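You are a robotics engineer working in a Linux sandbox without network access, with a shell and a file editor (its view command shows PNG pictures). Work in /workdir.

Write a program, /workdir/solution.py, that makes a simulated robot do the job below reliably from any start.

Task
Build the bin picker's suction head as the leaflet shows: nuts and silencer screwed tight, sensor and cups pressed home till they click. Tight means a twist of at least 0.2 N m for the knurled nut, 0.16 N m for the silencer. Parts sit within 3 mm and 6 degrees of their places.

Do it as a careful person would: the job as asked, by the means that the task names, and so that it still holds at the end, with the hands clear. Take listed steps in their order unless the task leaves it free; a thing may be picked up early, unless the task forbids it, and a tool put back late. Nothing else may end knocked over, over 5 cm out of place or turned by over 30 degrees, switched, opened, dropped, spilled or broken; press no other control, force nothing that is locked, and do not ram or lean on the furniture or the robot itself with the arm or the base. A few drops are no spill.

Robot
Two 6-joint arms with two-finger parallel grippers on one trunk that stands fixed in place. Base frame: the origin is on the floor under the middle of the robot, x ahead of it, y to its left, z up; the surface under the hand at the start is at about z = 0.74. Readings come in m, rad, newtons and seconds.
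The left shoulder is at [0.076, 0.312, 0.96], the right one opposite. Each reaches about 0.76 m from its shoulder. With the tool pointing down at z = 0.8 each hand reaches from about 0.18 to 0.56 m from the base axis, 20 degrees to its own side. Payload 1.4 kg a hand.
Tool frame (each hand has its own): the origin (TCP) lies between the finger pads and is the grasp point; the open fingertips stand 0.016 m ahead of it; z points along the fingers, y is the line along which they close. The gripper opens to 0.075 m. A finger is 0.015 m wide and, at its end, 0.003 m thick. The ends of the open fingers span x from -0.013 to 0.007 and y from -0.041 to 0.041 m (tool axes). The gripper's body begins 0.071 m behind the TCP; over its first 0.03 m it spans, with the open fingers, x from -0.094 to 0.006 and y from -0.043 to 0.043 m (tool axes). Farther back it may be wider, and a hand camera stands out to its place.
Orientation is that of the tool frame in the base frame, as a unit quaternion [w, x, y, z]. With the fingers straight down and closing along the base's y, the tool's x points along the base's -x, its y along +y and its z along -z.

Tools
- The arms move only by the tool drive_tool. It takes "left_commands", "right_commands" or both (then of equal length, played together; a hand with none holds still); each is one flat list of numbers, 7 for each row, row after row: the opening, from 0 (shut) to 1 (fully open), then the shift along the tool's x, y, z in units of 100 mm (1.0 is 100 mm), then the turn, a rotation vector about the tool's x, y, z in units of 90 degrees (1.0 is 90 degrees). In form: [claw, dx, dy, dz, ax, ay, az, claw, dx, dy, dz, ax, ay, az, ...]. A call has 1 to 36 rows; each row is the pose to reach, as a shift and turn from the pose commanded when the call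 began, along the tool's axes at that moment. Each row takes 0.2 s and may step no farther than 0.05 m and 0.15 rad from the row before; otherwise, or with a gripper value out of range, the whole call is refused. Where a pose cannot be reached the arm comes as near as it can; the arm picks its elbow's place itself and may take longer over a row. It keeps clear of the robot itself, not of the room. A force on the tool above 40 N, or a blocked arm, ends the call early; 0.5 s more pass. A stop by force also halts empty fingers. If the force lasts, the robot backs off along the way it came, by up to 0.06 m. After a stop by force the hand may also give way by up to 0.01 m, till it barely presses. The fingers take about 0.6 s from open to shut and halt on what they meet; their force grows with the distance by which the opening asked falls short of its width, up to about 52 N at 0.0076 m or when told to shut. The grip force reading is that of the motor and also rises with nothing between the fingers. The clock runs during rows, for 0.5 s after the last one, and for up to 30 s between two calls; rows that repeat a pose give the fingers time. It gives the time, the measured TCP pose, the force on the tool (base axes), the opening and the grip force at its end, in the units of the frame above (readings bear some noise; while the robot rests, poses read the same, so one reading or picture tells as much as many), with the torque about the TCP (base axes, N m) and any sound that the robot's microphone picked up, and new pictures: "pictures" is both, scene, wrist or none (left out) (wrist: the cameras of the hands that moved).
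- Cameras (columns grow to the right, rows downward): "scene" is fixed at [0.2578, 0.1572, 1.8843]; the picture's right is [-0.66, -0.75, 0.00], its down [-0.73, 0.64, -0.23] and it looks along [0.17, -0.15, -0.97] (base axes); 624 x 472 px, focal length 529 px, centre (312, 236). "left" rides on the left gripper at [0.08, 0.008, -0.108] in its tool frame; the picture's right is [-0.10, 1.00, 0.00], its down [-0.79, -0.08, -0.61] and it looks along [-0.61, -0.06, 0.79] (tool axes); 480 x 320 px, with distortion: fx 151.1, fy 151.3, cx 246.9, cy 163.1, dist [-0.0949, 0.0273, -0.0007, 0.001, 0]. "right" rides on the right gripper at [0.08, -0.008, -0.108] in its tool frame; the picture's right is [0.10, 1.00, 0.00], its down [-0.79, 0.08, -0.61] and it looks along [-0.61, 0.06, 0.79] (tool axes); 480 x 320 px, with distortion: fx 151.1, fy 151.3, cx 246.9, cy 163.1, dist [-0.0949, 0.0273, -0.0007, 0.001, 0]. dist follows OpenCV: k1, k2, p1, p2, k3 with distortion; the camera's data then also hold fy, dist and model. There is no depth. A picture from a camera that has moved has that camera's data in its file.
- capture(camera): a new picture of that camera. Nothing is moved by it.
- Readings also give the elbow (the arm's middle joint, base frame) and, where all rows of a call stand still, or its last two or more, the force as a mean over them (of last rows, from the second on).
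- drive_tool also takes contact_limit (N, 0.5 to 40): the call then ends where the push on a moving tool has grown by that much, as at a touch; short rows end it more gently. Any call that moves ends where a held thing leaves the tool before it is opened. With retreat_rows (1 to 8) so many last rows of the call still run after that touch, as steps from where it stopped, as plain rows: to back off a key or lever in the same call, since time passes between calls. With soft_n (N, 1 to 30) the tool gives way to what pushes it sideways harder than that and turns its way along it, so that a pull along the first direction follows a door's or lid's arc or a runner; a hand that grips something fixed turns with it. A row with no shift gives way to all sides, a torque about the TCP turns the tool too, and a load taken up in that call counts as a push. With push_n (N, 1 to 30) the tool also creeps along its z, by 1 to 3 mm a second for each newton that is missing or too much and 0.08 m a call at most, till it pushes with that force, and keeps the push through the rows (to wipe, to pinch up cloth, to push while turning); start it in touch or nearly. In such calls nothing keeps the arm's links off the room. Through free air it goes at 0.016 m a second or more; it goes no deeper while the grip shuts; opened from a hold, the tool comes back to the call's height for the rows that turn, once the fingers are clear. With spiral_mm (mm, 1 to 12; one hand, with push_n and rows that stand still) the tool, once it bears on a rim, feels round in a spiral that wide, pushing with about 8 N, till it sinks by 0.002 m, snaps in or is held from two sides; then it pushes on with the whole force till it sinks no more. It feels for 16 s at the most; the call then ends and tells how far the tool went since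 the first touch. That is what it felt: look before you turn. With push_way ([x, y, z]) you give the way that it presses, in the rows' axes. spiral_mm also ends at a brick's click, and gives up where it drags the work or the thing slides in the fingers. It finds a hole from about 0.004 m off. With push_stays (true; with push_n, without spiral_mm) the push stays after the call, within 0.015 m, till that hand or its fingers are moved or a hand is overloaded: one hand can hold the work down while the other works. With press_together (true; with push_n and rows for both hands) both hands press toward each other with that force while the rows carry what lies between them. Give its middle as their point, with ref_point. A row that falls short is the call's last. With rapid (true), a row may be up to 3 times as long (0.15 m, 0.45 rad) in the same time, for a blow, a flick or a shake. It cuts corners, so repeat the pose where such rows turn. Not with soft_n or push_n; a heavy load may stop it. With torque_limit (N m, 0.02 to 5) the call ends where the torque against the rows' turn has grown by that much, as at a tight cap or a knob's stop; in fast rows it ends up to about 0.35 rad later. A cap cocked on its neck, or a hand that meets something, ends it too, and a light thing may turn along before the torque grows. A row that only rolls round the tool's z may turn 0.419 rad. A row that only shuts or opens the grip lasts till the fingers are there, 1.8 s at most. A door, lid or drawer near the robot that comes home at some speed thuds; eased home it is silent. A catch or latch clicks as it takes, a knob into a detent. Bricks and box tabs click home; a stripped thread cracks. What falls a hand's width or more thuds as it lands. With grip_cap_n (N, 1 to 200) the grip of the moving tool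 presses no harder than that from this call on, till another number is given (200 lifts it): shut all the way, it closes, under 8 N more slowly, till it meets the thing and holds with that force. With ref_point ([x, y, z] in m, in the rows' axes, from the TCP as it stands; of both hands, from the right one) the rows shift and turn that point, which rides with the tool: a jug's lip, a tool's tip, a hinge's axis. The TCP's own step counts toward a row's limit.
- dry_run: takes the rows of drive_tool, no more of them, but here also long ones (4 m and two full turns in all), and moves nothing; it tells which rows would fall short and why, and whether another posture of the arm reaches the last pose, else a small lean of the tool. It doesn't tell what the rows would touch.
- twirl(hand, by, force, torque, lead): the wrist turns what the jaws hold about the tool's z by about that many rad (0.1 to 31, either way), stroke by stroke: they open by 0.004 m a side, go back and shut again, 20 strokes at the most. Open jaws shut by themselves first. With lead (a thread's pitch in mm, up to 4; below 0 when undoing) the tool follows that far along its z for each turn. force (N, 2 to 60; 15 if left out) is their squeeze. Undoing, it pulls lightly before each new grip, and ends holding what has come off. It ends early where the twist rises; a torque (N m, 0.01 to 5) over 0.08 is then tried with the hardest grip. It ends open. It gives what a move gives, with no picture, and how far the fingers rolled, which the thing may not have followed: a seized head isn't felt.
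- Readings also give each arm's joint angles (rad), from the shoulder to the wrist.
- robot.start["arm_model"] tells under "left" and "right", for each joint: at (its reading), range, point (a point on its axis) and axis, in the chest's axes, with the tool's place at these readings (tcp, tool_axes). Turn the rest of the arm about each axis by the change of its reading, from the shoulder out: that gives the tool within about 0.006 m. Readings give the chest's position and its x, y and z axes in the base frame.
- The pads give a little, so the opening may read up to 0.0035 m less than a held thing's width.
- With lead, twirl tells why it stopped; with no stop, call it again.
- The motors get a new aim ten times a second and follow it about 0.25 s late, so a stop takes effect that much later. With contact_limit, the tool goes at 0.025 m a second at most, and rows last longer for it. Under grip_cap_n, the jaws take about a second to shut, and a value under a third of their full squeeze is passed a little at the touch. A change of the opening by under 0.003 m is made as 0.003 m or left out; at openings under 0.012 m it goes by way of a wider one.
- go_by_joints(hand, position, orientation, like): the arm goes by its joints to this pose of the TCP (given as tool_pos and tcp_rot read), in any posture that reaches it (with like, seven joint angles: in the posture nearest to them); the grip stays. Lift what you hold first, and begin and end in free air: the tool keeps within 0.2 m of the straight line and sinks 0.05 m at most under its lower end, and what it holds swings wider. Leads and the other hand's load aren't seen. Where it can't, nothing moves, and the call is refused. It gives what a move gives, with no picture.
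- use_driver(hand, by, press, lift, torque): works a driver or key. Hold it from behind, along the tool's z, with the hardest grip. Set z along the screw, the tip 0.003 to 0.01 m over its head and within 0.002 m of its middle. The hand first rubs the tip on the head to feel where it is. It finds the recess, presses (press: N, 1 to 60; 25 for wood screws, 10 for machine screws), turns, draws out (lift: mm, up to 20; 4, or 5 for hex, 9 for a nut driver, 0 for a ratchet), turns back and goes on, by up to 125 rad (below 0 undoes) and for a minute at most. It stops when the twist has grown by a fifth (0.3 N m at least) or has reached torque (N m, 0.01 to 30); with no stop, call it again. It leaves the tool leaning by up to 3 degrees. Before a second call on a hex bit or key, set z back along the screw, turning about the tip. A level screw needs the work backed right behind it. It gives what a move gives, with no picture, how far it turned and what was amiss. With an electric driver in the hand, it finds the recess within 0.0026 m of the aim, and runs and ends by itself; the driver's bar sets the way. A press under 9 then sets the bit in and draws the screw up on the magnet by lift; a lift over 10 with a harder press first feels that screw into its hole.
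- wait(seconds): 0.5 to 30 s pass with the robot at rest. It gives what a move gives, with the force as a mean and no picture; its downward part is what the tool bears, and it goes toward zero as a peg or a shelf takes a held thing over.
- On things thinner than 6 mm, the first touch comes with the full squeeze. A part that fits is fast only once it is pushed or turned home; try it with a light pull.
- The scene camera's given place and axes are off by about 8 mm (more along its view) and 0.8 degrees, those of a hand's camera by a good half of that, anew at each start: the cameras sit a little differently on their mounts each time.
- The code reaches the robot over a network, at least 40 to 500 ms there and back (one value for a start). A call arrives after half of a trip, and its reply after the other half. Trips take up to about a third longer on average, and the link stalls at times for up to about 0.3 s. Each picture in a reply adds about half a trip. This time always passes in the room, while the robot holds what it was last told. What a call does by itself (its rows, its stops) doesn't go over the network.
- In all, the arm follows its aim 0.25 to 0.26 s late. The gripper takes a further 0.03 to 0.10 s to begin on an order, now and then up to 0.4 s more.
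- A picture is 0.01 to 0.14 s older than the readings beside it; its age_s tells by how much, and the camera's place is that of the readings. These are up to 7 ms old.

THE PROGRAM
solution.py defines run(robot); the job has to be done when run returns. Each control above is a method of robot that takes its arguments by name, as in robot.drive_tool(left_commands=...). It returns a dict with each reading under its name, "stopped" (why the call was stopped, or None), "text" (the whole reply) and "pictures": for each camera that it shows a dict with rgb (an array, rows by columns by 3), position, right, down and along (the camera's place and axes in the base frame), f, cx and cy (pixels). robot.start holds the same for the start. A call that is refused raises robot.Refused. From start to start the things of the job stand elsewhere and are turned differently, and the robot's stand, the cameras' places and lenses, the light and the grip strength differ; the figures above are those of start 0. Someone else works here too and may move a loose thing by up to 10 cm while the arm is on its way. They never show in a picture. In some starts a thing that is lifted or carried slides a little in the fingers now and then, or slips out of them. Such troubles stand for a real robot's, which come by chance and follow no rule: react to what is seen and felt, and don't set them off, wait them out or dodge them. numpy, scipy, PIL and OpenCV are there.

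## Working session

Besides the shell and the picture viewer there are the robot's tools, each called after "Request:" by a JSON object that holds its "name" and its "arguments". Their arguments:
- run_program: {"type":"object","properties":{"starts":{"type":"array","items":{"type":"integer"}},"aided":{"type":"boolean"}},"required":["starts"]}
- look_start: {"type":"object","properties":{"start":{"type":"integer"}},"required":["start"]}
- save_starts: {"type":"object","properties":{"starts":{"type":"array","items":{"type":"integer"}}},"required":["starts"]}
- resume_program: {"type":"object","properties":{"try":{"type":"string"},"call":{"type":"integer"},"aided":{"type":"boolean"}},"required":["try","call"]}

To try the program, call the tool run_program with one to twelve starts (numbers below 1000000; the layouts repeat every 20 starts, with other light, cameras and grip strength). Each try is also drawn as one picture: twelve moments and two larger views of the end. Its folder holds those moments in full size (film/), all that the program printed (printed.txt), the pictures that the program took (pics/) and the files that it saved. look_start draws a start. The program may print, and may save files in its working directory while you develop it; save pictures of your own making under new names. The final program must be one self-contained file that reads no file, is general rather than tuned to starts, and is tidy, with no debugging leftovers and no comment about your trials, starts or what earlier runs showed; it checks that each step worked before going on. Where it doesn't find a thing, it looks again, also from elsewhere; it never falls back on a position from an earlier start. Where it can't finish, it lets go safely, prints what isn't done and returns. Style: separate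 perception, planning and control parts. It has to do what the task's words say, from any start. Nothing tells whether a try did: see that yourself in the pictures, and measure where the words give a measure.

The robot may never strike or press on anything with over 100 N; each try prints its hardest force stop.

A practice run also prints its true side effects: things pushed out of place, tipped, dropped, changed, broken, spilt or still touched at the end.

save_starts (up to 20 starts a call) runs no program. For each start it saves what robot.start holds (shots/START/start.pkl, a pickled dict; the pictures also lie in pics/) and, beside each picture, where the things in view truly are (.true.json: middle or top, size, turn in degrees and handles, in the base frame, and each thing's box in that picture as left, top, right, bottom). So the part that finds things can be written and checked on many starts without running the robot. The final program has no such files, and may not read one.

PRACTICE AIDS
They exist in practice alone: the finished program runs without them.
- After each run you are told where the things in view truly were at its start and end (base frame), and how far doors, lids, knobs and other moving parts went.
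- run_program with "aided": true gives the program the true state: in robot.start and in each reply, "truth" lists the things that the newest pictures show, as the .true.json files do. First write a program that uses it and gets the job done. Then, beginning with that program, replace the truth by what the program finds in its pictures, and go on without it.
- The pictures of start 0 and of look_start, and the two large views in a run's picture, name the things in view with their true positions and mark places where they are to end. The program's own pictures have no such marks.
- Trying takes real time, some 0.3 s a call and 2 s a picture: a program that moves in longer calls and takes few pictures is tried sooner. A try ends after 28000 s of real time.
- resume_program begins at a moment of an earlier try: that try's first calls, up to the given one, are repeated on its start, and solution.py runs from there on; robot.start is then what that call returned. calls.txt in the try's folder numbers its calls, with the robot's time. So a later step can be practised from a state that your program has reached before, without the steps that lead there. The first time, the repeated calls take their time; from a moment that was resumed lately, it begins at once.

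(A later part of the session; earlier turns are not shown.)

Request:
{"name": "run_program", "arguments": {"starts": [0,1,2,6,8,9,10,11,12,13], "aided": true}}

```text
start 0: the program ran to its end; ended at 580 s after 170 calls; force stops 0; side effects: none; picture: runs/022_start0/film.png
truly, at the start (base frame, m): filter cartridge middle [0.476, -0.18, 0.757], turned -90.0 degrees; filter cartridge middle [0.476, -0.264, 0.757], turned -90.0 degrees; filter cartridge middle [0.476, -0.306, 0.757], turned -90.0 degrees; filter cartridge middle [0.476, -0.39, 0.757], turned -90.0 degrees; ejector nozzle middle [0.476, -0.222, 0.764], turned -90.0 degrees; gasket middle [0.581, -0.305, 0.756], turned -90.0 degrees; cup plate middle [0.581, 0.405, 0.769], turned -90.0 degrees; knurled nut middle [0.474, 0.149, 0.748], turned -90.0 degrees; knurled nut middle [0.425, 0.202, 0.748], turned -63.0 degrees; silencer middle [0.431, -0.02, 0.758], turned -59.0 degrees; proximity sensor middle [0.476, -0.348, 0.766], turned -90.0 degrees; large suction cup middle [0.476, 0.478, 0.763], turned -90.0 degrees; small suction cup middle [0.476, 0.416, 0.763], turned -90.0 degrees; small suction cup middle [0.476, 0.292, 0.763], turned -90.0 degrees; large suction cup middle [0.476, 0.354, 0.763], turned -90.0 degrees
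truly, at the end (base frame, m): ejector nozzle middle [0.566, 0.21, 0.808], turned -48.0 degrees; gasket middle [0.565, 0.049, 0.806], turned -90.0 degrees; cup plate middle [0.565, 0.051, 0.823], turned -90.0 degrees; knurled nut middle [0.474, 0.149, 0.748], turned -90.0 degrees; knurled nut middle [0.566, 0.154, 0.832], turned -85.0 degrees; silencer middle [0.431, -0.02, 0.758], turned -59.0 degrees; proximity sensor middle [0.476, -0.348, 0.766], turned -90.0 degrees; large suction cup middle [0.476, 0.478, 0.763], turned -90.0 degrees; small suction cup middle [0.476, 0.416, 0.763], turned -90.0 degrees; small suction cup middle [0.476, 0.292, 0.763], turned -90.0 degrees; large suction cup middle [0.476, 0.354, 0.763], turned -90.0 degrees; leaflet middle [0.822, 0.073, 0.873], turned -84.0 degrees
[139] Trying again, as the left arm was stopped: stopped in row 15 (left hand): the held thing left the tool; the commanded pose is now the measured one.
[147] Trying again, as the left arm was stopped: stopped in row 19 (left hand): the held thing left the tool; the commanded pose is now the measured one.
[155] Trying again, as the left arm was stopped: stopped in row 16 (left hand): the held thing left the tool; the commanded pose is now the measured one.
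[160] Trying again, as the left arm was stopped: stopped in row 16 (left hand): the held thing left the tool; the commanded pose is now the measured one.
[165] Trying again, as the left arm was stopped: stopped in row 16 (left hand): the held thing left the tool; the commanded pose is now the measured one.
[170] Stopped, as the left arm was stopped: stopped in row 16 (left hand): the held thing left the tool; the commanded pose is now the measured one. Not done: [('nut', 104), ('nut', -104), ('silencer', 160), ('sensor', -160), ('small cup', -20), ('small cup', 20), ('large cup', -60), ('large cup', 60)].

start 1: the program ran to its end; ended at 617 s after 188 calls; force stops 0; side effects: none; picture: runs/022_start1/film.png
truly, at the start (base frame, m): filter cartridge middle [0.476, -0.18, 0.757], turned -90.0 degrees; filter cartridge middle [0.476, -0.264, 0.757], turned -90.0 degrees; filter cartridge middle [0.476, -0.306, 0.757], turned -90.0 degrees; filter cartridge middle [0.476, -0.39, 0.757], turned -90.0 degrees; ejector nozzle middle [0.476, -0.222, 0.764], turned -90.0 degrees; gasket middle [0.581, -0.305, 0.756], turned -90.0 degrees; cup plate middle [0.581, 0.405, 0.769], turned -90.0 degrees; knurled nut middle [0.405, 0.077, 0.748], turned -57.0 degrees; knurled nut middle [0.473, 0.224, 0.748], turned -53.0 degrees; silencer middle [0.372, -0.047, 0.758], turned -90.0 degrees; proximity sensor middle [0.476, -0.348, 0.766], turned -90.0 degrees; large suction cup middle [0.476, 0.478, 0.763], turned -90.0 degrees; small suction cup middle [0.476, 0.416, 0.763], turned -90.0 degrees; small suction cup middle [0.476, 0.292, 0.763], turned -90.0 degrees; large suction cup middle [0.476, 0.354, 0.763], turned -90.0 degrees
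truly, at the end (base frame, m): ejector nozzle middle [0.566, 0.21, 0.808], turned -48.0 degrees; gasket middle [0.566, 0.049, 0.806], turned -90.0 degrees; cup plate middle [0.566, 0.05, 0.823], turned -90.0 degrees; knurled nut middle [0.405, 0.077, 0.748], turned -57.0 degrees; knurled nut middle [0.566, 0.154, 0.832], turned -80.0 degrees; silencer middle [0.372, -0.047, 0.758], turned -90.0 degrees; proximity sensor middle [0.476, -0.348, 0.766], turned -90.0 degrees; large suction cup middle [0.476, 0.478, 0.763], turned -90.0 degrees; small suction cup middle [0.476, 0.416, 0.763], turned -90.0 degrees; small suction cup middle [0.476, 0.292, 0.763], turned -90.0 degrees; large suction cup middle [0.476, 0.354, 0.763], turned -90.0 degrees; leaflet middle [0.85, 0.12, 0.873], turned -97.0 degrees; notepad middle [0.801, 0.52, 0.744], turned -82.0 degrees
[153] Trying again, as the left arm was stopped: stopped in row 15 (left hand): the held thing left the tool; the commanded pose is now the measured one.
[159] Trying again, as the left arm was stopped: stopped in row 12 (left hand): the held thing left the tool; the commanded pose is now the measured one.
[167] Trying again, as the left arm was stopped: stopped in row 14 (left hand): the held thing left the tool; the commanded pose is now the measured one.
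[173] Trying again, as the left arm was stopped: stopped in row 15 (left hand): the held thing left the tool; the commanded pose is now the measured one.
[181] Trying again, as the left arm was stopped: stopped in row 12 (left hand): the held thing left the tool; the commanded pose is now the measured one.
[188] Stopped, as the left arm was stopped: stopped in row 12 (left hand): the held thing left the tool; the commanded pose is now the measured one. Not done: [('nut', 104), ('nut', -104), ('silencer', 160), ('sensor', -160), ('small cup', -20), ('small cup', 20), ('large cup', -60), ('large cup', 60)].

start 2: the program ran to its end; ended at 1361 s after 401 calls; force stops 0; side effects: none; picture: runs/022_start2/film.png
truly, at the start (base frame, m): filter cartridge middle [0.476, -0.18, 0.757], turned -90.0 degrees; filter cartridge middle [0.476, -0.264, 0.757], turned -90.0 degrees; filter cartridge middle [0.476, -0.306, 0.757], turned -90.0 degrees; filter cartridge middle [0.476, -0.39, 0.757], turned -90.0 degrees; ejector nozzle middle [0.476, -0.222, 0.764], turned -90.0 degrees; gasket middle [0.581, -0.305, 0.756], turned -90.0 degrees; cup plate middle [0.581, 0.405, 0.769], turned -90.0 degrees; knurled nut middle [0.438, 0.041, 0.748], turned -125.0 degrees; knurled nut middle [0.501, 0.127, 0.748], turned -125.0 degrees; silencer middle [0.492, -0.056, 0.758], turned -105.0 degrees; proximity sensor middle [0.476, -0.348, 0.766], turned -90.0 degrees; large suction cup middle [0.476, 0.478, 0.763], turned -90.0 degrees; small suction cup middle [0.476, 0.416, 0.763], turned -90.0 degrees; small suction cup middle [0.476, 0.292, 0.763], turned -90.0 degrees; large suction cup middle [0.476, 0.354, 0.763], turned -90.0 degrees
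truly, at the end (base frame, m): gasket middle [0.565, 0.049, 0.806], turned -90.0 degrees; cup plate middle [0.565, 0.049, 0.823], turned -90.0 degrees; knurled nut middle [0.566, -0.054, 0.832], turned -168.0 degrees; knurled nut middle [0.566, 0.154, 0.832], turned -155.0 degrees; silencer middle [0.566, 0.21, 0.822], turned -76.0 degrees; proximity sensor middle [0.566, -0.11, 0.81], turned -63.0 degrees; large suction cup middle [0.565, 0.109, 0.845], turned -154.0 degrees; small suction cup middle [0.565, 0.069, 0.845], turned -141.0 degrees; small suction cup middle [0.565, 0.029, 0.845], turned -117.0 degrees; large suction cup middle [0.566, -0.011, 0.845], turned -149.0 degrees
[376] Trying again, as the large cup does not go in.

start 6: the program ran to its end; ended at 637 s after 169 calls; force stops 0; side effects: none; picture: runs/022_start6/film.png
truly, at the start (base frame, m): filter cartridge middle [0.476, -0.18, 0.757], turned -90.0 degrees; filter cartridge middle [0.475, -0.265, 0.757], turned -87.0 degrees; filter cartridge middle [0.476, -0.306, 0.757], turned -90.0 degrees; filter cartridge middle [0.476, -0.39, 0.757], turned -90.0 degrees; ejector nozzle middle [0.476, -0.222, 0.764], turned -90.0 degrees; gasket middle [0.581, -0.305, 0.756], turned -90.0 degrees; cup plate middle [0.581, 0.405, 0.769], turned -90.0 degrees; knurled nut middle [0.451, 0.041, 0.748], turned -56.0 degrees; knurled nut middle [0.5, 0.148, 0.748], turned -81.0 degrees; silencer middle [0.347, 0.009, 0.758], turned -109.0 degrees; proximity sensor middle [0.476, -0.348, 0.766], turned -90.0 degrees; large suction cup middle [0.476, 0.478, 0.763], turned -90.0 degrees; small suction cup middle [0.476, 0.416, 0.763], turned -90.0 degrees; small suction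 cup middle [0.476, 0.292, 0.763], turned -90.0 degrees; large suction cup middle [0.476, 0.354, 0.763], turned -90.0 degrees
truly, at the end (base frame, m): ejector nozzle middle [0.566, 0.21, 0.808], turned -49.0 degrees; gasket middle [0.565, 0.05, 0.806], turned -90.0 degrees; cup plate middle [0.566, 0.05, 0.823], turned -90.0 degrees; knurled nut middle [0.451, 0.041, 0.748], turned -56.0 degrees; knurled nut middle [0.566, 0.154, 0.832], turned -103.0 degrees; silencer middle [0.347, 0.009, 0.758], turned -109.0 degrees; proximity sensor middle [0.476, -0.348, 0.766], turned -90.0 degrees; large suction cup middle [0.476, 0.478, 0.763], turned -90.0 degrees; small suction cup middle [0.476, 0.416, 0.763], turned -90.0 degrees; small suction cup middle [0.476, 0.292, 0.763], turned -90.0 degrees; large suction cup middle [0.476, 0.354, 0.763], turned -90.0 degrees; leaflet middle [0.81, 0.019, 0.873], turned -99.0 degrees
[131] Trying again, as the left arm was stopped: stopped in row 18 (left hand): the held thing left the tool; the commanded pose is now the measured one.
[138] Trying again, as the left arm was stopped: stopped in row 14 (left hand): the held thing left the tool; the commanded pose is now the measured one.
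[146] Trying again, as the left arm was stopped: stopped in row 14 (left hand): the held thing left the tool; the commanded pose is now the measured one.
[153] Trying again, as the left arm was stopped: stopped in row 14 (left hand): the held thing left the tool; the commanded pose is now the measured one.
[161] Trying again, as the left arm was stopped: stopped in row 14 (left hand): the held thing left the tool; the commanded pose is now the measured one.
[169] Stopped, as the left arm was stopped: stopped in row 15 (left hand): the held thing left the tool; the commanded pose is now the measured one. Not done: [('nut', 104), ('nut', -104), ('silencer', 160), ('sensor', -160), ('small cup', -20), ('small cup', 20), ('large cup', -60), ('large cup', 60)].

start 8: the program ran to its end; ended at 547 s after 160 calls; force stops 0; side effects: none; picture: runs/022_start8/film.png
truly, at the start (base frame, m): filter cartridge middle [0.476, -0.18, 0.757], turned -90.0 degrees; filter cartridge middle [0.476, -0.264, 0.757], turned -90.0 degrees; filter cartridge middle [0.476, -0.306, 0.757], turned -90.0 degrees; filter cartridge middle [0.476, -0.39, 0.757], turned -90.0 degrees; ejector nozzle middle [0.476, -0.222, 0.764], turned -90.0 degrees; gasket middle [0.585, -0.306, 0.756], turned -90.0 degrees; cup plate middle [0.581, 0.405, 0.769], turned -90.0 degrees; knurled nut middle [0.395, 0.089, 0.748], turned -62.0 degrees; knurled nut middle [0.477, 0.095, 0.748], turned -121.0 degrees; silencer middle [0.419, -0.017, 0.758], turned -109.0 degrees; proximity sensor middle [0.476, -0.348, 0.766], turned -90.0 degrees; large suction cup middle [0.476, 0.478, 0.763], turned -90.0 degrees; small suction cup middle [0.476, 0.416, 0.763], turned -90.0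 degrees; small suction cup middle [0.476, 0.292, 0.763], turned -90.0 degrees; large suction cup middle [0.476, 0.354, 0.763], turned -90.0 degrees
truly, at the end (base frame, m): ejector nozzle middle [0.566, 0.21, 0.808], turned -49.0 degrees; gasket middle [0.566, 0.049, 0.806], turned -90.0 degrees; cup plate middle [0.565, 0.05, 0.823], turned -90.0 degrees; knurled nut middle [0.395, 0.089, 0.748], turned -62.0 degrees; knurled nut middle [0.566, 0.154, 0.832], turned -135.0 degrees; silencer middle [0.419, -0.017, 0.758], turned -109.0 degrees; proximity sensor middle [0.476, -0.348, 0.766], turned -90.0 degrees; large suction cup middle [0.476, 0.478, 0.763], turned -90.0 degrees; small suction cup middle [0.476, 0.416, 0.763], turned -90.0 degrees; small suction cup middle [0.476, 0.292, 0.763], turned -90.0 degrees; large suction cup middle [0.476, 0.354, 0.763], turned -90.0 degrees; leaflet middle [0.789, -0.034, 0.873], turned -87.0 degrees
[133] Trying again, as the left arm was stopped: stopped in row 17 (left hand): the held thing left the tool; the commanded pose is now the measured one.
[138] Trying again, as the left arm was stopped: stopped in row 14 (left hand): the held thing left the tool; the commanded pose is now the measured one.
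[145] Trying again, as the left arm was stopped: stopped in row 14 (left hand): the held thing left the tool; the commanded pose is now the measured one.
[150] Trying again, as the left arm was stopped: stopped in row 15 (left hand): the held thing left the tool; the commanded pose is now the measured one.
[155] Trying again, as the left arm was stopped: stopped in row 14 (left hand): the held thing left the tool; the commanded pose is now the measured one.
[160] Stopped, as the left arm was stopped: stopped in row 15 (left hand): the held thing left the tool; the commanded pose is now the measured one. Not done: [('nut', 104), ('nut', -104), ('silencer', 160), ('sensor', -160), ('small cup', -20), ('small cup', 20), ('large cup', -60), ('large cup', 60)].

start 9: the program ran to its end; ended at 1020 s after 269 calls; force stops 0; side effects: sh cup3 is still touched; picture: runs/022_start9/film.png
truly, at the start (base frame, m): filter cartridge middle [0.476, -0.18, 0.757], turned -90.0 degrees; filter cartridge middle [0.476, -0.264, 0.757], turned -90.0 degrees; filter cartridge middle [0.476, -0.306, 0.757], turned -90.0 degrees; filter cartridge middle [0.476, -0.39, 0.757], turned -90.0 degrees; ejector nozzle middle [0.476, -0.222, 0.764], turned -90.0 degrees; gasket middle [0.581, -0.305, 0.756], turned -90.0 degrees; cup plate middle [0.581, 0.405, 0.769], turned -90.0 degrees; knurled nut middle [0.493, 0.021, 0.748], turned -53.0 degrees; knurled nut middle [0.51, 0.213, 0.748], turned -99.0 degrees; silencer middle [0.383, -0.015, 0.758], turned -112.0 degrees; proximity sensor middle [0.476, -0.348, 0.766], turned -90.0 degrees; large suction cup middle [0.476, 0.478, 0.763], turned -90.0 degrees; small suction cup middle [0.476, 0.416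, 0.763], turned -90.0 degrees; small suction cup middle [0.476, 0.292, 0.763], turned -90.0 degrees; large suction cup middle [0.476, 0.354, 0.763], turned -90.0 degrees
truly, at the end (base frame, m): gasket middle [0.566, 0.05, 0.806], turned -90.0 degrees; cup plate middle [0.566, 0.049, 0.823], turned -90.0 degrees; knurled nut middle [0.566, -0.054, 0.832], turned -78.0 degrees; knurled nut middle [0.566, 0.154, 0.832], turned -127.0 degrees; silencer middle [0.566, 0.21, 0.822], turned -77.0 degrees; proximity sensor middle [0.566, -0.11, 0.81], turned -63.0 degrees; large suction cup middle [0.476, 0.478, 0.763], turned -90.0 degrees; small suction cup middle [0.476, 0.416, 0.763], turned -90.0 degrees; small suction cup middle [0.548, 0.04, 0.862], turned -117.0 degrees; large suction cup middle [0.476, 0.354, 0.763], turned -90.0 degrees; leaflet middle [0.807, 0.126, 0.873], turned -86.0 degrees
[193] Trying again, as the right arm was stopped: stopped in row 19 (right hand): the held thing left the tool; the commanded pose is now the measured one.
[264] Trying again, as the left arm was stopped: out of reach.
[265] Trying again, as the left arm was stopped: out of reach.
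[266] Trying again, as the left arm was stopped: out of reach.
[267] Trying again, as the left arm was stopped: out of reach.
[268] Trying again, as the left arm was stopped: out of reach.
[269] Stopped, as the left arm was stopped: out of reach. Not done: [('small cup', -20), ('small cup', 20), ('large cup', -60), ('large cup', 60)].

start 10: the program ran to its end; ended at 1130 s after 318 calls; force stops 0; side effects: none; picture: runs/022_start10/film.png
truly, at the start (base frame, m): filter cartridge middle [0.476, -0.18, 0.757], turned -90.0 degrees; filter cartridge middle [0.476, -0.264, 0.757], turned -90.0 degrees; filter cartridge middle [0.476, -0.306, 0.757], turned -90.0 degrees; filter cartridge middle [0.476, -0.39, 0.757], turned -90.0 degrees; ejector nozzle middle [0.476, -0.222, 0.764], turned -90.0 degrees; gasket middle [0.581, -0.305, 0.756], turned -90.0 degrees; cup plate middle [0.581, 0.405, 0.769], turned -90.0 degrees; knurled nut middle [0.41, 0.049, 0.748], turned -75.0 degrees; knurled nut middle [0.492, 0.157, 0.748], turned -123.0 degrees; silencer middle [0.478, -0.027, 0.758], turned -58.0 degrees; proximity sensor middle [0.476, -0.348, 0.766], turned -90.0 degrees; large suction cup middle [0.476, 0.478, 0.763], turned -90.0 degrees; small suction cup middle [0.476, 0.416, 0.763], turned -90.0 degrees; small suction cup middle [0.476, 0.292, 0.763], turned -90.0 degrees; large suction cup middle [0.476, 0.354, 0.763], turned -90.0 degrees
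truly, at the end (base frame, m): gasket middle [0.566, 0.049, 0.806], turned -90.0 degrees; cup plate middle [0.565, 0.05, 0.823], turned -90.0 degrees; knurled nut middle [0.566, -0.054, 0.832], turned -120.0 degrees; knurled nut middle [0.566, 0.154, 0.832], turned -148.0 degrees; silencer middle [0.566, 0.21, 0.822], turned -30.0 degrees; proximity sensor middle [0.566, -0.11, 0.81], turned -62.0 degrees; large suction cup middle [0.565, 0.11, 0.845], turned -154.0 degrees; small suction cup middle [0.565, 0.07, 0.845], turned -141.0 degrees; small suction cup middle [0.565, 0.03, 0.845], turned -117.0 degrees; large suction cup middle [0.565, -0.01, 0.845], turned -149.0 degrees
[122] Trying again, as the left arm was stopped: stopped in row 19 (left hand): the held thing left the tool; the commanded pose is now the measured one.
[127] Trying again, as the left arm was stopped: stopped in row 18 (left hand): the held thing left the tool; the commanded pose is now the measured one.
[133] Trying again, as the left arm was stopped: stopped in row 19 (left hand): the held thing left the tool; the commanded pose is now the measured one.
[141] Trying again, as the left arm was stopped: stopped in row 13 (left hand): the held thing left the tool; the commanded pose is now the measured one.
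[147] Trying again, as the left arm was stopped: stopped in row 13 (left hand): the held thing left the tool; the commanded pose is now the measured one.

start 11: the program ran to its end; ended at 1123 s after 297 calls; force stops 0; side effects: none; picture: runs/022_start11/film.png
truly, at the start (base frame, m): filter cartridge middle [0.476, -0.18, 0.757], turned -90.0 degrees; filter cartridge middle [0.476, -0.264, 0.757], turned -90.0 degrees; filter cartridge middle [0.476, -0.306, 0.757], turned -90.0 degrees; filter cartridge middle [0.476, -0.39, 0.757], turned -90.0 degrees; ejector nozzle middle [0.476, -0.222, 0.764], turned -90.0 degrees; gasket middle [0.581, -0.305, 0.756], turned -90.0 degrees; cup plate middle [0.581, 0.405, 0.769], turned -90.0 degrees; knurled nut middle [0.444, 0.072, 0.748], turned -70.0 degrees; knurled nut middle [0.383, 0.099, 0.748], turned -64.0 degrees; silencer middle [0.428, -0.005, 0.758], turned -125.0 degrees; proximity sensor middle [0.476, -0.348, 0.766], turned -90.0 degrees; large suction cup middle [0.476, 0.478, 0.763], turned -90.0 degrees; small suction cup middle [0.476, 0.416, 0.763], turned -90.0 degrees; small suction cup middle [0.476, 0.292, 0.763], turned -90.0 degrees; large suction cup middle [0.476, 0.354, 0.763], turned -90.0 degrees
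truly, at the end (base frame, m): gasket middle [0.566, 0.05, 0.806], turned -90.0 degrees; cup plate middle [0.566, 0.05, 0.823], turned -90.0 degrees; knurled nut middle [0.566, -0.054, 0.832], turned -114.0 degrees; knurled nut middle [0.566, 0.154, 0.832], turned -73.0 degrees; silencer middle [0.566, 0.21, 0.822], turned -95.0 degrees; proximity sensor middle [0.566, -0.11, 0.81], turned -63.0 degrees; large suction cup middle [0.565, 0.11, 0.845], turned -154.0 degrees; small suction cup middle [0.565, 0.07, 0.845], turned -140.0 degrees; small suction cup middle [0.566, 0.03, 0.845], turned -117.0 degrees; large suction cup middle [0.566, -0.01, 0.845], turned -149.0 degrees

start 12: the program ran to its end; ended at 565 s after 175 calls; force stops 0; side effects: none; picture: runs/022_start12/film.png
truly, at the start (base frame, m): filter cartridge middle [0.476, -0.18, 0.757], turned -90.0 degrees; filter cartridge middle [0.476, -0.264, 0.757], turned -90.0 degrees; filter cartridge middle [0.476, -0.306, 0.757], turned -90.0 degrees; filter cartridge middle [0.476, -0.39, 0.757], turned -90.0 degrees; ejector nozzle middle [0.476, -0.222, 0.764], turned -90.0 degrees; gasket middle [0.581, -0.305, 0.756], turned -90.0 degrees; cup plate middle [0.581, 0.405, 0.769], turned -90.0 degrees; knurled nut middle [0.448, 0.015, 0.748], turned -95.0 degrees; knurled nut middle [0.496, 0.087, 0.748], turned -124.0 degrees; silencer middle [0.372, -0.026, 0.758], turned -105.0 degrees; proximity sensor middle [0.476, -0.348, 0.766], turned -90.0 degrees; large suction cup middle [0.476, 0.478, 0.763], turned -90.0 degrees; small suction cup middle [0.476, 0.416, 0.763], turned -90.0 degrees; small suction cup middle [0.476, 0.292, 0.763], turned -90.0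 degrees; large suction cup middle [0.476, 0.354, 0.763], turned -90.0 degrees
truly, at the end (base frame, m): ejector nozzle middle [0.566, 0.21, 0.808], turned -49.0 degrees; gasket middle [0.566, 0.049, 0.806], turned -90.0 degrees; cup plate middle [0.567, 0.049, 0.823], turned -90.0 degrees; knurled nut middle [0.448, 0.015, 0.748], turned -95.0 degrees; knurled nut middle [0.566, 0.154, 0.832], turned -161.0 degrees; silencer middle [0.372, -0.026, 0.758], turned -105.0 degrees; proximity sensor middle [0.476, -0.348, 0.766], turned -90.0 degrees; large suction cup middle [0.476, 0.478, 0.763], turned -90.0 degrees; small suction cup middle [0.476, 0.416, 0.763], turned -90.0 degrees; small suction cup middle [0.476, 0.292, 0.763], turned -90.0 degrees; large suction cup middle [0.476, 0.354, 0.763], turned -90.0 degrees; leaflet middle [0.83, 0.037, 0.873], turned -78.0 degrees
[142] Trying again, as the left arm was stopped: stopped in row 17 (left hand): the held thing left the tool; the commanded pose is now the measured one.
[148] Trying again, as the left arm was stopped: stopped in row 15 (left hand): the held thing left the tool; the commanded pose is now the measured one.
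[154] Trying again, as the left arm was stopped: stopped in row 14 (left hand): the held thing left the tool; the commanded pose is now the measured one.
[161] Trying again, as the left arm was stopped: stopped in row 15 (left hand): the held thing left the tool; the commanded pose is now the measured one.
[169] Trying again, as the left arm was stopped: stopped in row 14 (left hand): the held thing left the tool; the commanded pose is now the measured one.
[175] Stopped, as the left arm was stopped: stopped in row 14 (left hand): the held thing left the tool; the commanded pose is now the measured one. Not done: [('nut', 104), ('nut', -104), ('silencer', 160), ('sensor', -160), ('small cup', -20), ('small cup', 20), ('large cup', -60), ('large cup', 60)].

start 13: the program ran to its end; ended at 625 s after 161 calls; force stops 0; side effects: none; picture: runs/022_start13/film.png
truly, at the start (base frame, m): filter cartridge middle [0.476, -0.18, 0.757], turned -90.0 degrees; filter cartridge middle [0.476, -0.264, 0.757], turned -90.0 degrees; filter cartridge middle [0.476, -0.306, 0.757], turned -90.0 degrees; filter cartridge middle [0.476, -0.39, 0.757], turned -90.0 degrees; ejector nozzle middle [0.476, -0.222, 0.764], turned -90.0 degrees; gasket middle [0.581, -0.305, 0.756], turned -90.0 degrees; cup plate middle [0.581, 0.405, 0.769], turned -90.0 degrees; knurled nut middle [0.452, 0.097, 0.748], turned -59.0 degrees; knurled nut middle [0.456, 0.222, 0.748], turned -84.0 degrees; silencer middle [0.486, -0.025, 0.758], turned -120.0 degrees; proximity sensor middle [0.476, -0.348, 0.766], turned -90.0 degrees; large suction cup middle [0.476, 0.478, 0.763], turned -90.0 degrees; small suction cup middle [0.476, 0.416, 0.763], turned -90.0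 degrees; small suction cup middle [0.476, 0.292, 0.763], turned -90.0 degrees; large suction cup middle [0.476, 0.354, 0.763], turned -90.0 degrees
truly, at the end (base frame, m): ejector nozzle middle [0.566, 0.21, 0.808], turned -51.0 degrees; gasket middle [0.565, 0.049, 0.806], turned -90.0 degrees; cup plate middle [0.565, 0.051, 0.823], turned -90.0 degrees; knurled nut middle [0.452, 0.097, 0.748], turned -59.0 degrees; knurled nut middle [0.566, 0.154, 0.832], turned -118.0 degrees; silencer middle [0.486, -0.025, 0.758], turned -120.0 degrees; proximity sensor middle [0.476, -0.348, 0.766], turned -90.0 degrees; large suction cup middle [0.476, 0.478, 0.763], turned -90.0 degrees; small suction cup middle [0.476, 0.416, 0.763], turned -90.0 degrees; small suction cup middle [0.476, 0.292, 0.763], turned -90.0 degrees; large suction cup middle [0.476, 0.354, 0.763], turned -90.0 degrees; leaflet middle [0.819, 0.115, 0.873], turned -106.0 degrees
[85] Trying again, as the left arm was stopped: stopped in row 8 (left hand): the held thing left the tool; the commanded pose is now the measured one.
[139] Trying again, as the left arm was stopped: stopped in row 16 (left hand): the held thing left the tool; the commanded pose is now the measured one.
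[144] Trying again, as the left arm was stopped: stopped in row 16 (left hand): the held thing left the tool; the commanded pose is now the measured one.
[150] Trying again, as the left arm was stopped: stopped in row 16 (left hand): the held thing left the tool; the commanded pose is now the measured one.
[155] Trying again, as the left arm was stopped: stopped in row 16 (left hand): the held thing left the tool; the commanded pose is now the measured one.
[161] Stopped, as the left arm was stopped: stopped in row 16 (left hand): the held thing left the tool; the commanded pose is now the measured one. Not done: [('nut', 104), ('nut', -104), ('silencer', 160), ('sensor', -160), ('small cup', -20), ('small cup', 20), ('large cup', -60), ('large cup', 60)].
```

```bash
cd /workdir; grep -n -B7 -A1 "STOP" runs/022_start0/dev.txt | cut -c1-190 | head -40;  grep -n -B4 -A1 "STOP" runs/022_start9/dev.txt | cut -c1-190 | head -12; grep -n -B5 -A14 "STOP" runs/022_start13/dev.txt | cut -c1-190 | head -24
```

```text
186-[132] l go_back q=0.93 sur=[0.6 0.2 0.1] nut:0.65 w=39.3 F=[-5.7 3.0 -0.2] Mz=-0.02 off=[1.5 -1.6 0.4] [-0.2 -0.1 -0.4] TRUE=[566 154 832] 0/51 e-t=[-0.5 -0.5 0.6]
187-[133] l screw_down w=26.0 F=[-5.8 -0.5 -0.2] Mz=0.04 off=[2.3 0.1 -3.4] [0.2 -0.1 0.1]
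188-[134] l go_back w=39.1 F=[-4.6 2.9 -0.2] Mz=-0.04 off=[1.8 -1.3 0.8] [-0.1 -0.0 -0.3]
189-[135] l screw_down w=25.8 F=[-6.8 1.1 0.5] Mz=0.09 off=[-1.6 3.8 -0.6] [0.8 0.9 1.0]
190-[136] l go_back w=38.9 F=[-6.6 3.9 -0.3] Mz=0.00 off=[0.8 -0.8 0.4] [-0.1 -0.2 -0.5]
191-[137] l screw_down w=26.0 F=[-7.8 0.8 0.4] Mz=0.08 off=[-1.0 3.0 0.2] [0.2 0.5 0.8]
192-[138] l go_back w=38.9 F=[-4.8 2.8 -0.5] Mz=-0.04 off=[1.0 -0.5 0.4] [-0.1 -0.2 -0.3]
193:[139] l screw_down w=0.0 F=[-0.6 -0.3 0.4] Mz=-0.01 off=[8.4 -6.3 10.9] [-2.0 -2.1 16.9] STOP stopped in row 15 (left hand): the held thing left the tool; the commanded pose is now the m
194-      TEXT ['stopped in row 15 (left hand): the held thing left the tool; the commanded pose is now the measured one']
--
197-######## fit ('nut', 104) call 140 t=488 cpu=38 real=574
198-[141] l move q=0.77 sur=[0.2 -0.9 0.2] nut:0.68 w=40.9 F=[-2.0 0.8 -0.1] Mz=0.01 off=[-1.8 -0.0 4.9] [0.5 0.8 -0.3] TRUE=[566 154 832] 0/-83 e-t=[-0.6 -0.5 -0.3]
199-[142] l settle q=0.77 sur=[-0.2 -1.1 -0.1] nut:0.60 w=40.9 F=[5.1 -2.5 1.3] Mz=0.07 off=[-0.1 -0.2 2.7] [0.3 0.2 0.1] TRUE=[566 154 832] 0/-83 e-t=[-0.6 -0.4 -0.2]
200-[143] l settle q=0.74 sur=[0.2 0.9 -0.4] nut:0.58 w=40.9 F=[1.8 0.0 1.1] Mz=0.00 off=[-0.6 2.4 -0.6] [0.2 0.2 0.3] TRUE=[566 154 832] 0/-83 e-t=[-0.5 -0.3 -0.1]
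201-[144] l settle q=0.80 sur=[-0.0 0.8 -0.3] nut:0.58 w=40.9 F=[6.6 -1.2 -1.0] Mz=-0.06 off=[1.2 1.1 3.5] [0.0 -0.1 0.4] TRUE=[566 154 832] 0/-83 e-t=[-0.6 -0.5 -0.3]
202-[145] l settle q=0.79 sur=[0.4 0.0 0.1] nut:0.53 w=40.9 F=[1.9 -1.8 0.6] Mz=0.03 off=[0.5 1.5 1.8] [0.1 0.1 0.1] TRUE=[566 154 832] 0/-83 e-t=[-0.7 -0.7 -0.3]
203-[146] l go_back q=0.95 sur=[-0.3 -0.1 0.0] nut:0.61 w=38.0 F=[-5.9 3.8 -0.6] Mz=-0.04 off=[-1.3 -0.2 3.5] [0.1 0.3 0.1] TRUE=[566 154 832] 0/-83 e-t=[-0.7 -0.7 0.0]
204:[147] l screw_down w=0.0 F=[-2.5 -2.3 1.4] Mz=-0.02 off=[11.6 -14.6 11.3] [-3.0 -3.2 -1.5] STOP stopped in row 19 (left hand): the held thing left the tool; the commanded pose is now the
205-      TEXT ['stopped in row 19 (left hand): the held thing left the tool; the commanded pose is now the measured one']
--
208-######## fit ('nut', 104) call 148 t=509 cpu=40 real=594
209-[149] l move q=0.79 sur=[0.1 -1.0 0.3] nut:0.66 w=40.9 F=[0.1 0.2 1.9] Mz=-0.02 off=[-3.4 2.2 4.4] [1.0 1.4 0.5] TRUE=[566 154 832] 0/-84 e-t=[-1.0 -0.6 0.1]
210-[150] l settle q=0.77 sur=[-0.3 -0.8 0.0] nut:0.62 w=40.9 F=[-0.5 -0.7 1.3] Mz=-0.02 off=[-2.1 0.7 1.5] [0.4 0.5 0.0] TRUE=[566 154 832] 0/-84 e-t=[-0.9 -0.4 0.1]
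211-[151] l settle q=0.80 sur=[0.1 0.5 -0.0] nut:0.60 w=40.9 F=[-2.9 0.2 -0.9] Mz=0.03 off=[-1.5 2.4 -0.3] [0.2 0.2 0.1] TRUE=[566 154 832] 0/-84 e-t=[-0.9 -0.4 0.1]
212-[152] l settle q=0.79 sur=[0.0 0.7 -0.1] nut:0.55 w=40.9 F=[-1.8 1.0 -0.2] Mz=-0.04 off=[0.2 1.5 2.9] [0.1 -0.0 0.2] TRUE=[566 154 832] 0/-84 e-t=[-0.9 -0.3 -0.1]
213-[153] l settle q=0.80 sur=[0.2 -0.3 -0.0] nut:0.58 w=40.9 F=[0.7 -0.1 0.4] Mz=0.01 off=[-0.5 0.6 1.5] [0.1 -0.0 0.1] TRUE=[566 154 832] 0/-84 e-t=[-0.8 -0.3 0.3]
214-[154] l go_back q=0.91 sur=[-0.4 -0.1 -0.0] nut:0.63 w=38.0 F=[-8.7 4.5 -0.8] Mz=-0.02 off=[-1.6 0.9 2.3] [0.3 0.3 -0.0] TRUE=[566 154 832] 0/-84 e-t=[-0.8 -0.3 0.4]
215:[155] l screw_down w=0.0 F=[0.8 -0.7 -1.0] Mz=-0.02 off=[12.8 -13.4 11.6] [-3.0 -3.4 8.4] STOP stopped in row 16 (left hand): the held thing left the tool; the commanded pose is now the 
216-      TEXT ['stopped in row 16 (left hand): the held thing left the tool; the commanded pose is now the measured one']
217-!!!! [155] Trying again, as the left arm was stopped: stopped in row 16 (left hand): the held thing left the tool; the commanded pose is now the measured one.
218-######## recover (None,) call 155 t=528 cpu=41 real=613
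219-######## fit ('nut', 104) call 156 t=530 cpu=41 real=616
220-[157] l move q=0.81 sur=[0.2 -0.1 0.1] nut:0.68 w=40.9 F=[-0.6 0.5 0.9] Mz=-0.05 off=[-4.3 2.9 6.0] [0.8 1.1 0.3] TRUE=[566 154 832] 0/-84 e-t=[-1.2 -0.3 0.2]
221-[158] l settle q=0.77 sur=[0.4 -0.6 0.3] nut:0.60 w=40.9 F=[3.2 -0.9 0.1] Mz=-0.01 off=[-1.0 0.4 0.1] [0.4 0.8 0.2] TRUE=[566 154 832] 0/-84 e-t=[-1.3 -0.2 0.3]
222-[159] l go_back q=0.97 sur=[-0.2 0.3 -0.2] nut:0.59 w=38.0 F=[-1.5 0.9 0.0] Mz=-0.05 off=[-0.1 0.4 0.7] [0.4 0.5 0.1] TRUE=[566 154 832] 0/-84 e-t=[-1.3 -0.2 0.5]
223:[160] l screw_down w=0.0 F=[-1.4 -0.9 0.6] Mz=-0.02 off=[13.3 -14.2 10.3] [-3.1 -3.5 10.1] STOP stopped in row 16 (left hand): the held thing left the tool; the commanded pose is now the
224-      TEXT ['stopped in row 16 (left hand): the held thing left the tool; the commanded pose is now the measured one']
225-!!!! [160] Trying again, as the left arm was stopped: stopped in row 16 (left hand): the held thing left the tool; the commanded pose is now the measured one.
226-######## recover (None,) call 160 t=546 cpu=43 real=630
227-######## fit ('nut', 104) call 161 t=548 cpu=43 real=632
248-[189] r screw_down w=26.2 F=[-6.2 -5.1 0.2] Mz=0.12 off=[-2.4 0.4 2.1] [-0.3 0.6 0.9]
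249-[190] r go_back w=39.1 F=[-3.1 -0.7 -0.1] Mz=-0.05 off=[1.0 0.6 1.0] [0.1 0.0 -0.2]
250-[191] r screw_down w=26.1 F=[-6.3 -6.4 -0.7] Mz=0.12 off=[2.0 -0.2 1.7] [-0.1 -0.6 0.6]
251-[192] r go_back w=39.1 F=[-3.2 -0.6 0.3] Mz=0.01 off=[1.0 0.7 1.8] [0.4 -0.4 -0.1]
252:[193] r screw_down w=0.0 F=[-7.0 -3.3 2.9] Mz=0.01 off=[-10.9 3.6 11.0] [-0.8 1.5 1.4] STOP stopped in row 19 (right hand): the held thing left the tool; the commanded pose is now the me
253-      TEXT ['stopped in row 19 (right hand): the held thing left the tool; the commanded pose is now the measured one']
131----- pick nut [453.7 222.2 740.0] l c=4.2 ln=36 h=-11>[34, -66]
132-[81] l move q=0.98 sur=[-0.9 1.0 0.5] nut:0.75 w=41.1 F=[0.2 0.4 -0.4] Mz=-0.01 off=[-1.5 0.9 -0.3] [-0.1 0.8 0.4] TRUE=[456 222 748] 0/-84 e-t=[-0.3 0.2 -0.7]
133-[82] l settle q=0.98 sur=[0.0 -1.1 -0.2] nut:0.60 w=41.1 F=[-2.0 0.8 1.9] Mz=-0.02 off=[-0.7 -1.9 -1.6] [-0.1 0.3 -0.1] TRUE=[456 222 748] 0/-84 e-t=[-0.3 0.2 -0.7]
134-[83] l settle q=0.98 sur=[-0.5 -0.1 -0.3] nut:0.62 w=41.1 F=[1.7 -1.0 -1.1] Mz=-0.02 off=[0.2 -1.1 -0.2] [-0.0 -0.0 -0.1] TRUE=[456 222 748] 0/-84 e-t=[-0.4 0.1 -0.9]
135-[84] l pick q=0.98 sur=[0.3 -0.2 -0.1] nut:0.64 w=25.8 F=[1.0 -0.3 -0.3] Mz=-0.01 TRUE=[456 221 748] 0/-84 e-t=[-0.5 0.8 -0.6]
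136:[85] l move w=7.2 F=[-2.1 0.0 0.7] Mz=-0.04 off=[-80.8 45.0 3.5] [0.0 -0.6 3.2] STOP stopped in row 8 (left hand): the held thing left the tool; the commanded pose is now the measured on
137-      TEXT ['stopped in row 8 (left hand): the held thing left the tool; the commanded pose is now the measured one']
138-!!!! [85] Trying again, as the left arm was stopped: stopped in row 8 (left hand): the held thing left the tool; the commanded pose is now the measured one.
139-######## recover (None,) call 85 t=282 cpu=35 real=359
140-[86] l move q=0.93 sur=[1.8 0.2 0.3]  w=75.0 F=[-0.9 0.5 -0.5] Mz=0.00 off=[1.3 0.2 9.4] [-0.1 0.6 0.1]
141-######## fit ('nut', 104) call 86 t=285 cpu=36 real=364
142----- pick nut [457.2 235.7 740.0] l c=4.2 ln=36 h=-9>[34, -66]
143-[87] l move q=0.96 sur=[-0.9 -0.2 0.7] nut:0.87 w=40.8 F=[0.5 0.3 1.0] Mz=0.02 off=[-3.0 0.0 -0.4] [-0.1 0.6 -0.1] TRUE=[460 234 748] 0/-85 e-t=[-0.7 1.2 -0.6]
144-[88] l settle q=0.98 sur=[0.2 0.5 -0.2] nut:0.66 w=40.8 F=[-0.4 0.5 1.6] Mz=0.00 off=[-0.0 0.1 0.8] [-0.1 0.3 -0.1] TRUE=[460 234 748] 0/-85 e-t=[-0.7 1.2 -0.8]
145-[89] l pick q=0.98 sur=[0.2 0.2 -0.1] nut:0.72 w=25.8 F=[-0.7 0.2 0.8] Mz=-0.02 TRUE=[460 234 748] 0/-85 e-t=[-0.8 1.1 -0.9]
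146-[90] l move q=0.82 sur=[0.2 -0.7 -0.6]  w=25.8 F=[0.6 0.9 0.5] Mz=0.03 off=[0.2 -0.3 1.1] [0.0 0.5 0.1] TRUE=[565 154 863] 1/-92 e-t=[0.5 -0.8 -0.3]
147-      load q=0.79 moved=[-0.0 -0.1 0.2] [-0.0 -0.0 -0.0] foot=[564.3 155.4 855.2] rv=[-0.0 0.5 -6.5] e-t=[0.5 -0.8 -0.1]
148-[91] l settle q=0.76 sur=[0.1 0.1 -0.4]  w=25.8 F=[-3.4 0.2 0.2] Mz=0.00 off=[-0.6 -0.1 -0.6] [-0.0 0.1 0.1] TRUE=[565 154 847] 0/-92 e-t=[-0.1 -0.6 -0.0]
149-      load q=0.74 moved=[-0.0 -0.1 -0.1] [-0.0 -0.0 0.0] foot=[563.7 155.5 839.2] rv=[-0.1 0.1 -6.5] e-t=[-0.1 -0.7 -0.1]
150-[92] l enter q=0.76 sur=[0.3 -0.0 -0.2]  w=25.8 F=[0.0 0.0 3.0] Mz=0.03 off=[0.5 -0.1 -0.3] [-0.1 0.1 -0.0] TRUE=[566 154 839] 0/-92 e-t=[-0.0 -0.6 0.3]
--
193-[134] l go_back q=0.89 sur=[0.0 0.0 -0.3] nut:0.53 w=39.3 F=[-1.6 1.4 0.4] Mz=-0.04 off=[0.9 -0.9 1.6] [0.2 -0.3 0.0] TRUE=[566 154 832] 0/16 e-t=[-0.5 -0.5 0.3]
194-[135] l screw_down w=25.8 F=[-5.8 -0.1 -0.5] Mz=0.07 off=[1.9 0.0 1.0] [0.1 -0.1 0.4]
195-[136] l go_back w=38.7 F=[-9.4 4.9 -0.3] Mz=0.02 off=[1.3 -0.5 1.1] [0.1 0.0 0.0]
```

```bash
cd /workdir && sed -n '/fit (.small cup., -20/,$p' runs/022_start9/dev.txt | cut -c1-260 | head -24; echo; sed -n '/fit (.large cup., -60/,$p' runs/022_start2/dev.txt | grep "enter q\|pick\|move" | cut -c1-170 | head -30
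```

```text
######## fit ('small cup', -20) call 252 t=981 cpu=52 real=988
---- pick small cup [475.3 292.6 746.0] l c=1.4 ln=33 h=-1>[-28]
[253] r move w=26.7 F=[-0.3 -0.4 -0.2] Mz=-0.04 off=[1.1 -0.6 -0.6] [-0.1 -0.2 0.2]
[254] l move q=1.00 sur=[-0.2 -0.9 0.9] small cup:0.97 w=40.6 F=[0.0 0.4 0.2] Mz=0.00 off=[-0.6 -1.7 -3.2] [-0.2 0.2 -0.1] TRUE=[476 292 763] 0/-90 e-t=[-0.2 0.1 -0.1]
[255] l settle q=0.99 sur=[-0.0 -0.4 -0.1] small cup:0.43 w=40.6 F=[0.8 -0.4 -0.2] Mz=0.05 off=[-2.0 -1.2 -1.0] [-0.1 0.1 -0.1] TRUE=[476 292 763] 0/-90 e-t=[-0.2 0.0 0.1]
[256] l settle q=0.97 sur=[-0.1 -0.1 -0.2] small cup:0.40 w=40.6 F=[-1.7 -0.8 0.9] Mz=0.01 off=[-0.1 -0.5 1.5] [-0.0 0.3 -0.1] TRUE=[476 292 763] 0/-90 e-t=[-0.2 0.0 0.0]
[257] l pick q=0.97 sur=[-0.4 0.4 0.0] small cup:0.50 w=25.5 F=[-0.2 -0.1 0.1] Mz=-0.02 TRUE=[476 292 763] 0/-90 e-t=[-0.3 0.1 -0.0]
[258] l move q=0.76 sur=[0.3 -1.0 0.1]  w=25.6 F=[11.1 -5.8 2.1] Mz=0.01 off=[0.7 -2.1 3.9] [-0.1 0.6 0.3] TRUE=[566  28 878] 1/-117 e-t=[-0.1 -0.7 0.8]
      load q=0.58 moved=[0.0 0.0 0.2] [-0.0 -0.0 -0.0] foot=[567.1 28.7 862.1] rv=[-0.3 0.6 -26.7] e-t=[-0.1 -0.6 1.1]
[259] l settle q=0.80 sur=[-0.2 -1.0 0.6]  w=25.6 F=[2.8 -1.9 0.7] Mz=0.01 off=[-1.6 -0.2 -2.2] [0.2 0.6 0.4] TRUE=[564  30 858] 1/-117 e-t=[-0.4 -0.6 0.8]
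      load q=0.46 moved=[0.0 0.1 -0.2] [-0.0 -0.0 -0.0] foot=[564.9 30.9 841.6] rv=[0.1 0.7 -26.6] e-t=[-0.3 -0.5 0.6]
[260] l settle q=0.77 sur=[0.4 0.6 0.4]  w=25.6 F=[-9.8 5.0 -1.9] Mz=-0.05 off=[-1.8 1.1 -2.2] [0.0 0.2 -0.1] TRUE=[564  31 858] 0/-117 e-t=[-0.3 -0.4 0.8]
      load q=0.50 moved=[0.0 0.0 -0.0] [-0.0 -0.0 -0.0] foot=[565.1 32.0 841.8] rv=[-0.0 0.2 -27.1] e-t=[-0.3 -0.4 0.8]
[261] l settle q=0.83 sur=[0.4 0.6 -0.1]  w=25.6 F=[-5.5 2.7 -1.3] Mz=-0.03 off=[-0.7 0.7 -1.0] [-0.0 0.1 -0.1] TRUE=[565  30 859] 0/-117 e-t=[-0.3 0.2 1.0]
      load q=0.54 moved=[0.0 0.0 0.1] [-0.0 -0.0 0.0] foot=[566.1 31.6 843.0] rv=[-0.1 0.1 -27.1] e-t=[-0.2 0.2 1.0]
[262] l enter q=0.76 sur=[0.0 -0.3 0.7]  w=25.6 F=[-0.7 0.1 0.6] Mz=0.00 off=[-0.2 -0.3 -6.1] [0.1 0.1 0.1] TRUE=[566  29 846] 0/-117 e-t=[-0.8 0.2 0.9]
      load q=0.76 moved=[5.5 -3.2 -3.4] [-4.4 -7.8 -0.0] foot=[572.1 27.4 826.5] rv=[-2.4 -8.6 -26.9] e-t=[2.4 -1.7 -2.7]
      TEXT ["left hand out of reach, approached as far as the arm can: row 11 (row 11: the arm can't take that pose from this posture; short by 0.014 m and 0.035 rad)"]
      TEXT ["left hand out of reach, approached as far as the arm can: row 1 (row 1: the arm can't take that pose from this posture; short by 0.005 m and 0.017 rad)"]
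!!!! [264] Trying again, as the left arm was stopped: out of reach.
######## recover (None,) call 264 t=1014 cpu=54 real=1023
[265] l recover w=25.6 F=[-0.6 1.2 1.2] Mz=-0.05 off=[-0.8 1.0 -20.6] [-0.2 -0.0 -0.0]
      TEXT ["left hand out of reach, approached as far as the arm can: row 3 (row 3: the arm can't take that pose from this posture; short by 0.006 m and 0.0 rad)"]
!!!! [265] Trying again, as the left arm was stopped: out of reach.

---- pick large cup [474.8 353.1 746.0] l c=2.1 ln=39 h=7>[-52]
[272] l move q=1.00 sur=[-0.1 1.4 0.1] large cup:1.00 w=48.4 F=[-1.6 0.1 1.3] Mz=0.01 off=[-1.9 0.8 -1.8] [-0.1 0.1 -0.1] TRUE=[476 354 763] 0/-90 e-t=[-0.6 0.3 -0.5]
[276] l pick q=0.98 sur=[0.3 -0.4 0.9] large cup:0.85 w=34.0 F=[0.2 -0.1 0.2] Mz=-0.05 TRUE=[476 353 763] 0/-90 e-t=[-0.6 1.1 0.0]
[277] l move q=0.80 sur=[-0.8 -1.4 -0.5]  w=34.4 F=[0.8 -0.9 -0.1] Mz=0.01 off=[-1.0 -2.1 -3.0] [0.1 0.3 -0.1] TRUE=[564 -12 872] 0/-149 e-t=[0.3 -0.5 0.0]
      load q=0.81 moved=[-0.0 -0.1 0.1] [0.0 0.0 0.0] foot=[565.3 -13.2 855.1] rv=[-0.0 0.4 -59.2] e-t=[0.3 -0.6 0.1]
      load q=0.78 moved=[-0.0 -0.0 -0.2] [0.0 0.0 -0.0] foot=[567.5 -10.6 842.1] rv=[-0.0 -0.0 -59.1] e-t=[0.4 0.1 0.1]
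      load q=0.78 moved=[-0.0 -0.0 -0.1] [0.0 0.0 0.0] foot=[565.9 -9.7 842.6] rv=[-0.1 0.6 -59.0] e-t=[-0.1 -0.1 -0.4]
      load q=0.78 moved=[-0.0 -0.0 0.2] [0.0 0.0 -0.0] foot=[565.7 -10.9 842.7] rv=[0.4 0.1 -59.0] e-t=[-0.4 -0.3 0.7]
[281] l enter q=0.75 sur=[0.6 -0.2 0.8]  w=34.4 F=[-1.6 1.0 0.1] Mz=-0.01 off=[-0.0 -0.1 -5.1] [0.3 0.4 -0.1] TRUE=[565 -10 848] 0/-149 e-t=[0.3 -0.4 -0.2]
      load q=0.74 moved=[0.0 -0.0 -0.0] [0.0 0.0 0.0] foot=[566.3 -11.0 830.8] rv=[0.1 0.5 -59.2] e-t=[0.3 -0.5 -0.2]
---- pick large cup [474.3 477.3 746.0] l c=1.2 ln=27 h=23>[-41]
[284] l move q=1.00 sur=[0.0 -1.5 0.0] large cup:0.97 w=49.3 F=[-0.4 0.6 0.7] Mz=-0.01 off=[-1.0 -2.0 0.0] [-0.1 -0.4 0.1] TRUE=[476 478 763] 0/-90 e-t=[-0.7 0.2 -0.4]
[289] l pick q=0.99 sur=[-0.0 0.4 -0.3] large cup:0.70 w=34.4 F=[1.8 0.8 -0.0] Mz=-0.01 TRUE=[476 478 763] 0/-90 e-t=[-0.7 -0.1 -0.1]
[290] l move q=0.73 sur=[-0.4 -0.7 -0.5]  w=34.6 F=[1.8 -1.0 1.7] Mz=-0.01 off=[1.1 -0.6 -2.6] [0.3 0.1 0.1] TRUE=[565 110 874] 1/-154 e-t=[1.5 -1.0 -1.6]
      load q=0.78 moved=[2.0 -2.4 -1.8] [-2.8 -2.3 -0.0] foot=[569.0 106.0 853.6] rv=[-1.0 -3.3 -64.2] e-t=[2.8 -2.6 -3.4]
      load q=0.91 moved=[-0.0 -0.0 -0.5] [0.0 0.0 -0.0] foot=[567.5 110.2 845.7] rv=[0.1 -0.1 -64.0] e-t=[3.0 -3.2 -4.3]
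      load q=0.91 moved=[0.0 0.0 -0.1] [0.0 0.0 0.0] foot=[566.6 107.8 846.7] rv=[0.2 -0.1 -64.4] e-t=[3.0 -2.6 -4.3]
      load q=0.87 moved=[-0.0 -0.0 0.3] [0.0 0.0 -0.0] foot=[567.5 107.6 848.7] rv=[0.2 -0.1 -64.5] e-t=[2.9 -2.8 -4.3]
      load q=0.91 moved=[-0.0 0.0 -0.2] [0.0 0.0 -0.0] foot=[567.1 107.6 845.8] rv=[-0.2 -0.2 -64.5] e-t=[2.6 -2.6 -4.2]
[295] l enter q=0.76 sur=[-0.1 0.0 1.1]  w=34.6 F=[-5.9 1.3 1.3] Mz=0.07 off=[-1.9 1.5 -1.8] [0.4 0.4 -0.0] TRUE=[561 114 856] 5/-154 e-t=[2.4 -2.8 -4.9]
      load q=0.87 moved=[-0.0 0.0 0.3] [0.0 0.0 -0.0] foot=[563.8 110.6 834.4] rv=[0.1 0.5 -64.3] e-t=[2.4 -2.8 -4.6]
[296] l enter q=0.78 sur=[0.5 0.4 -0.3]  w=34.6 F=[-0.2 0.5 3.5] Mz=0.01 off=[-1.8 1.5 1.4] [0.3 0.5 -0.0] TRUE=[561 114 856] 5/-154 e-t=[2.5 -2.8 -4.6]
      load q=0.91 moved=[-0.0 0.0 0.0] [0.0 0.0 -0.0] foot=[563.8 110.6 834.4] rv=[0.0 0.6 -64.4] e-t=[2.5 -2.8 -4.6]
      load q=0.91 moved=[-0.0 0.0 -0.1] [0.0 0.0 0.0] foot=[565.5 108.9 844.8] rv=[-0.0 -0.2 -64.4] e-t=[2.9 -3.4 -4.2]
[299] l enter q=0.78 sur=[-0.1 -0.1 0.3]  w=34.6 F=[3.3 -1.5 3.1] Mz=0.03 off=[-0.7 0.6 -1.7] [0.2 0.1 -0.0] TRUE=[562 113 855] 4/-154 e-t=[2.7 -2.8 -3.7]
      load q=0.91 moved=[-0.0 0.0 -0.1] [0.0 0.0 0.0] foot=[565.1 109.7 834.2] rv=[0.2 0.3 -64.4] e-t=[2.7 -2.7 -3.8]
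[300] l enter q=0.72 sur=[0.1 -0.5 0.2]  w=34.6 F=[0.8 0.2 3.6] Mz=0.04 off=[-0.6 0.6 1.3] [0.3 0.3 -0.0] TRUE=[562 113 855] 4/-154 e-t=[2.8 -2.8 -3.7]
      load q=0.96 moved=[-0.0 0.0 0.2] [0.0 0.0 0.0] foot=[565.2 109.7 834.5] rv=[0.1 0.5 -64.3] e-t=[2.8 -2.8 -3.5]
      load q=0.96 moved=[0.0 0.0 -0.2] [0.0 0.0 0.0] foot=[565.9 108.0 842.6] rv=[-0.1 0.2 -64.4] e-t=[2.5 -3.4 -4.4]
[303] l enter q=0.74 sur=[0.1 -0.4 0.1]  w=34.6 F=[2.9 -1.2 2.9] Mz=-0.03 off=[-1.1 0.0 -1.8] [0.2 0.5 -0.0] TRUE=[562 112 855] 4/-154 e-t=[3.2 -3.2 -3.9]
```

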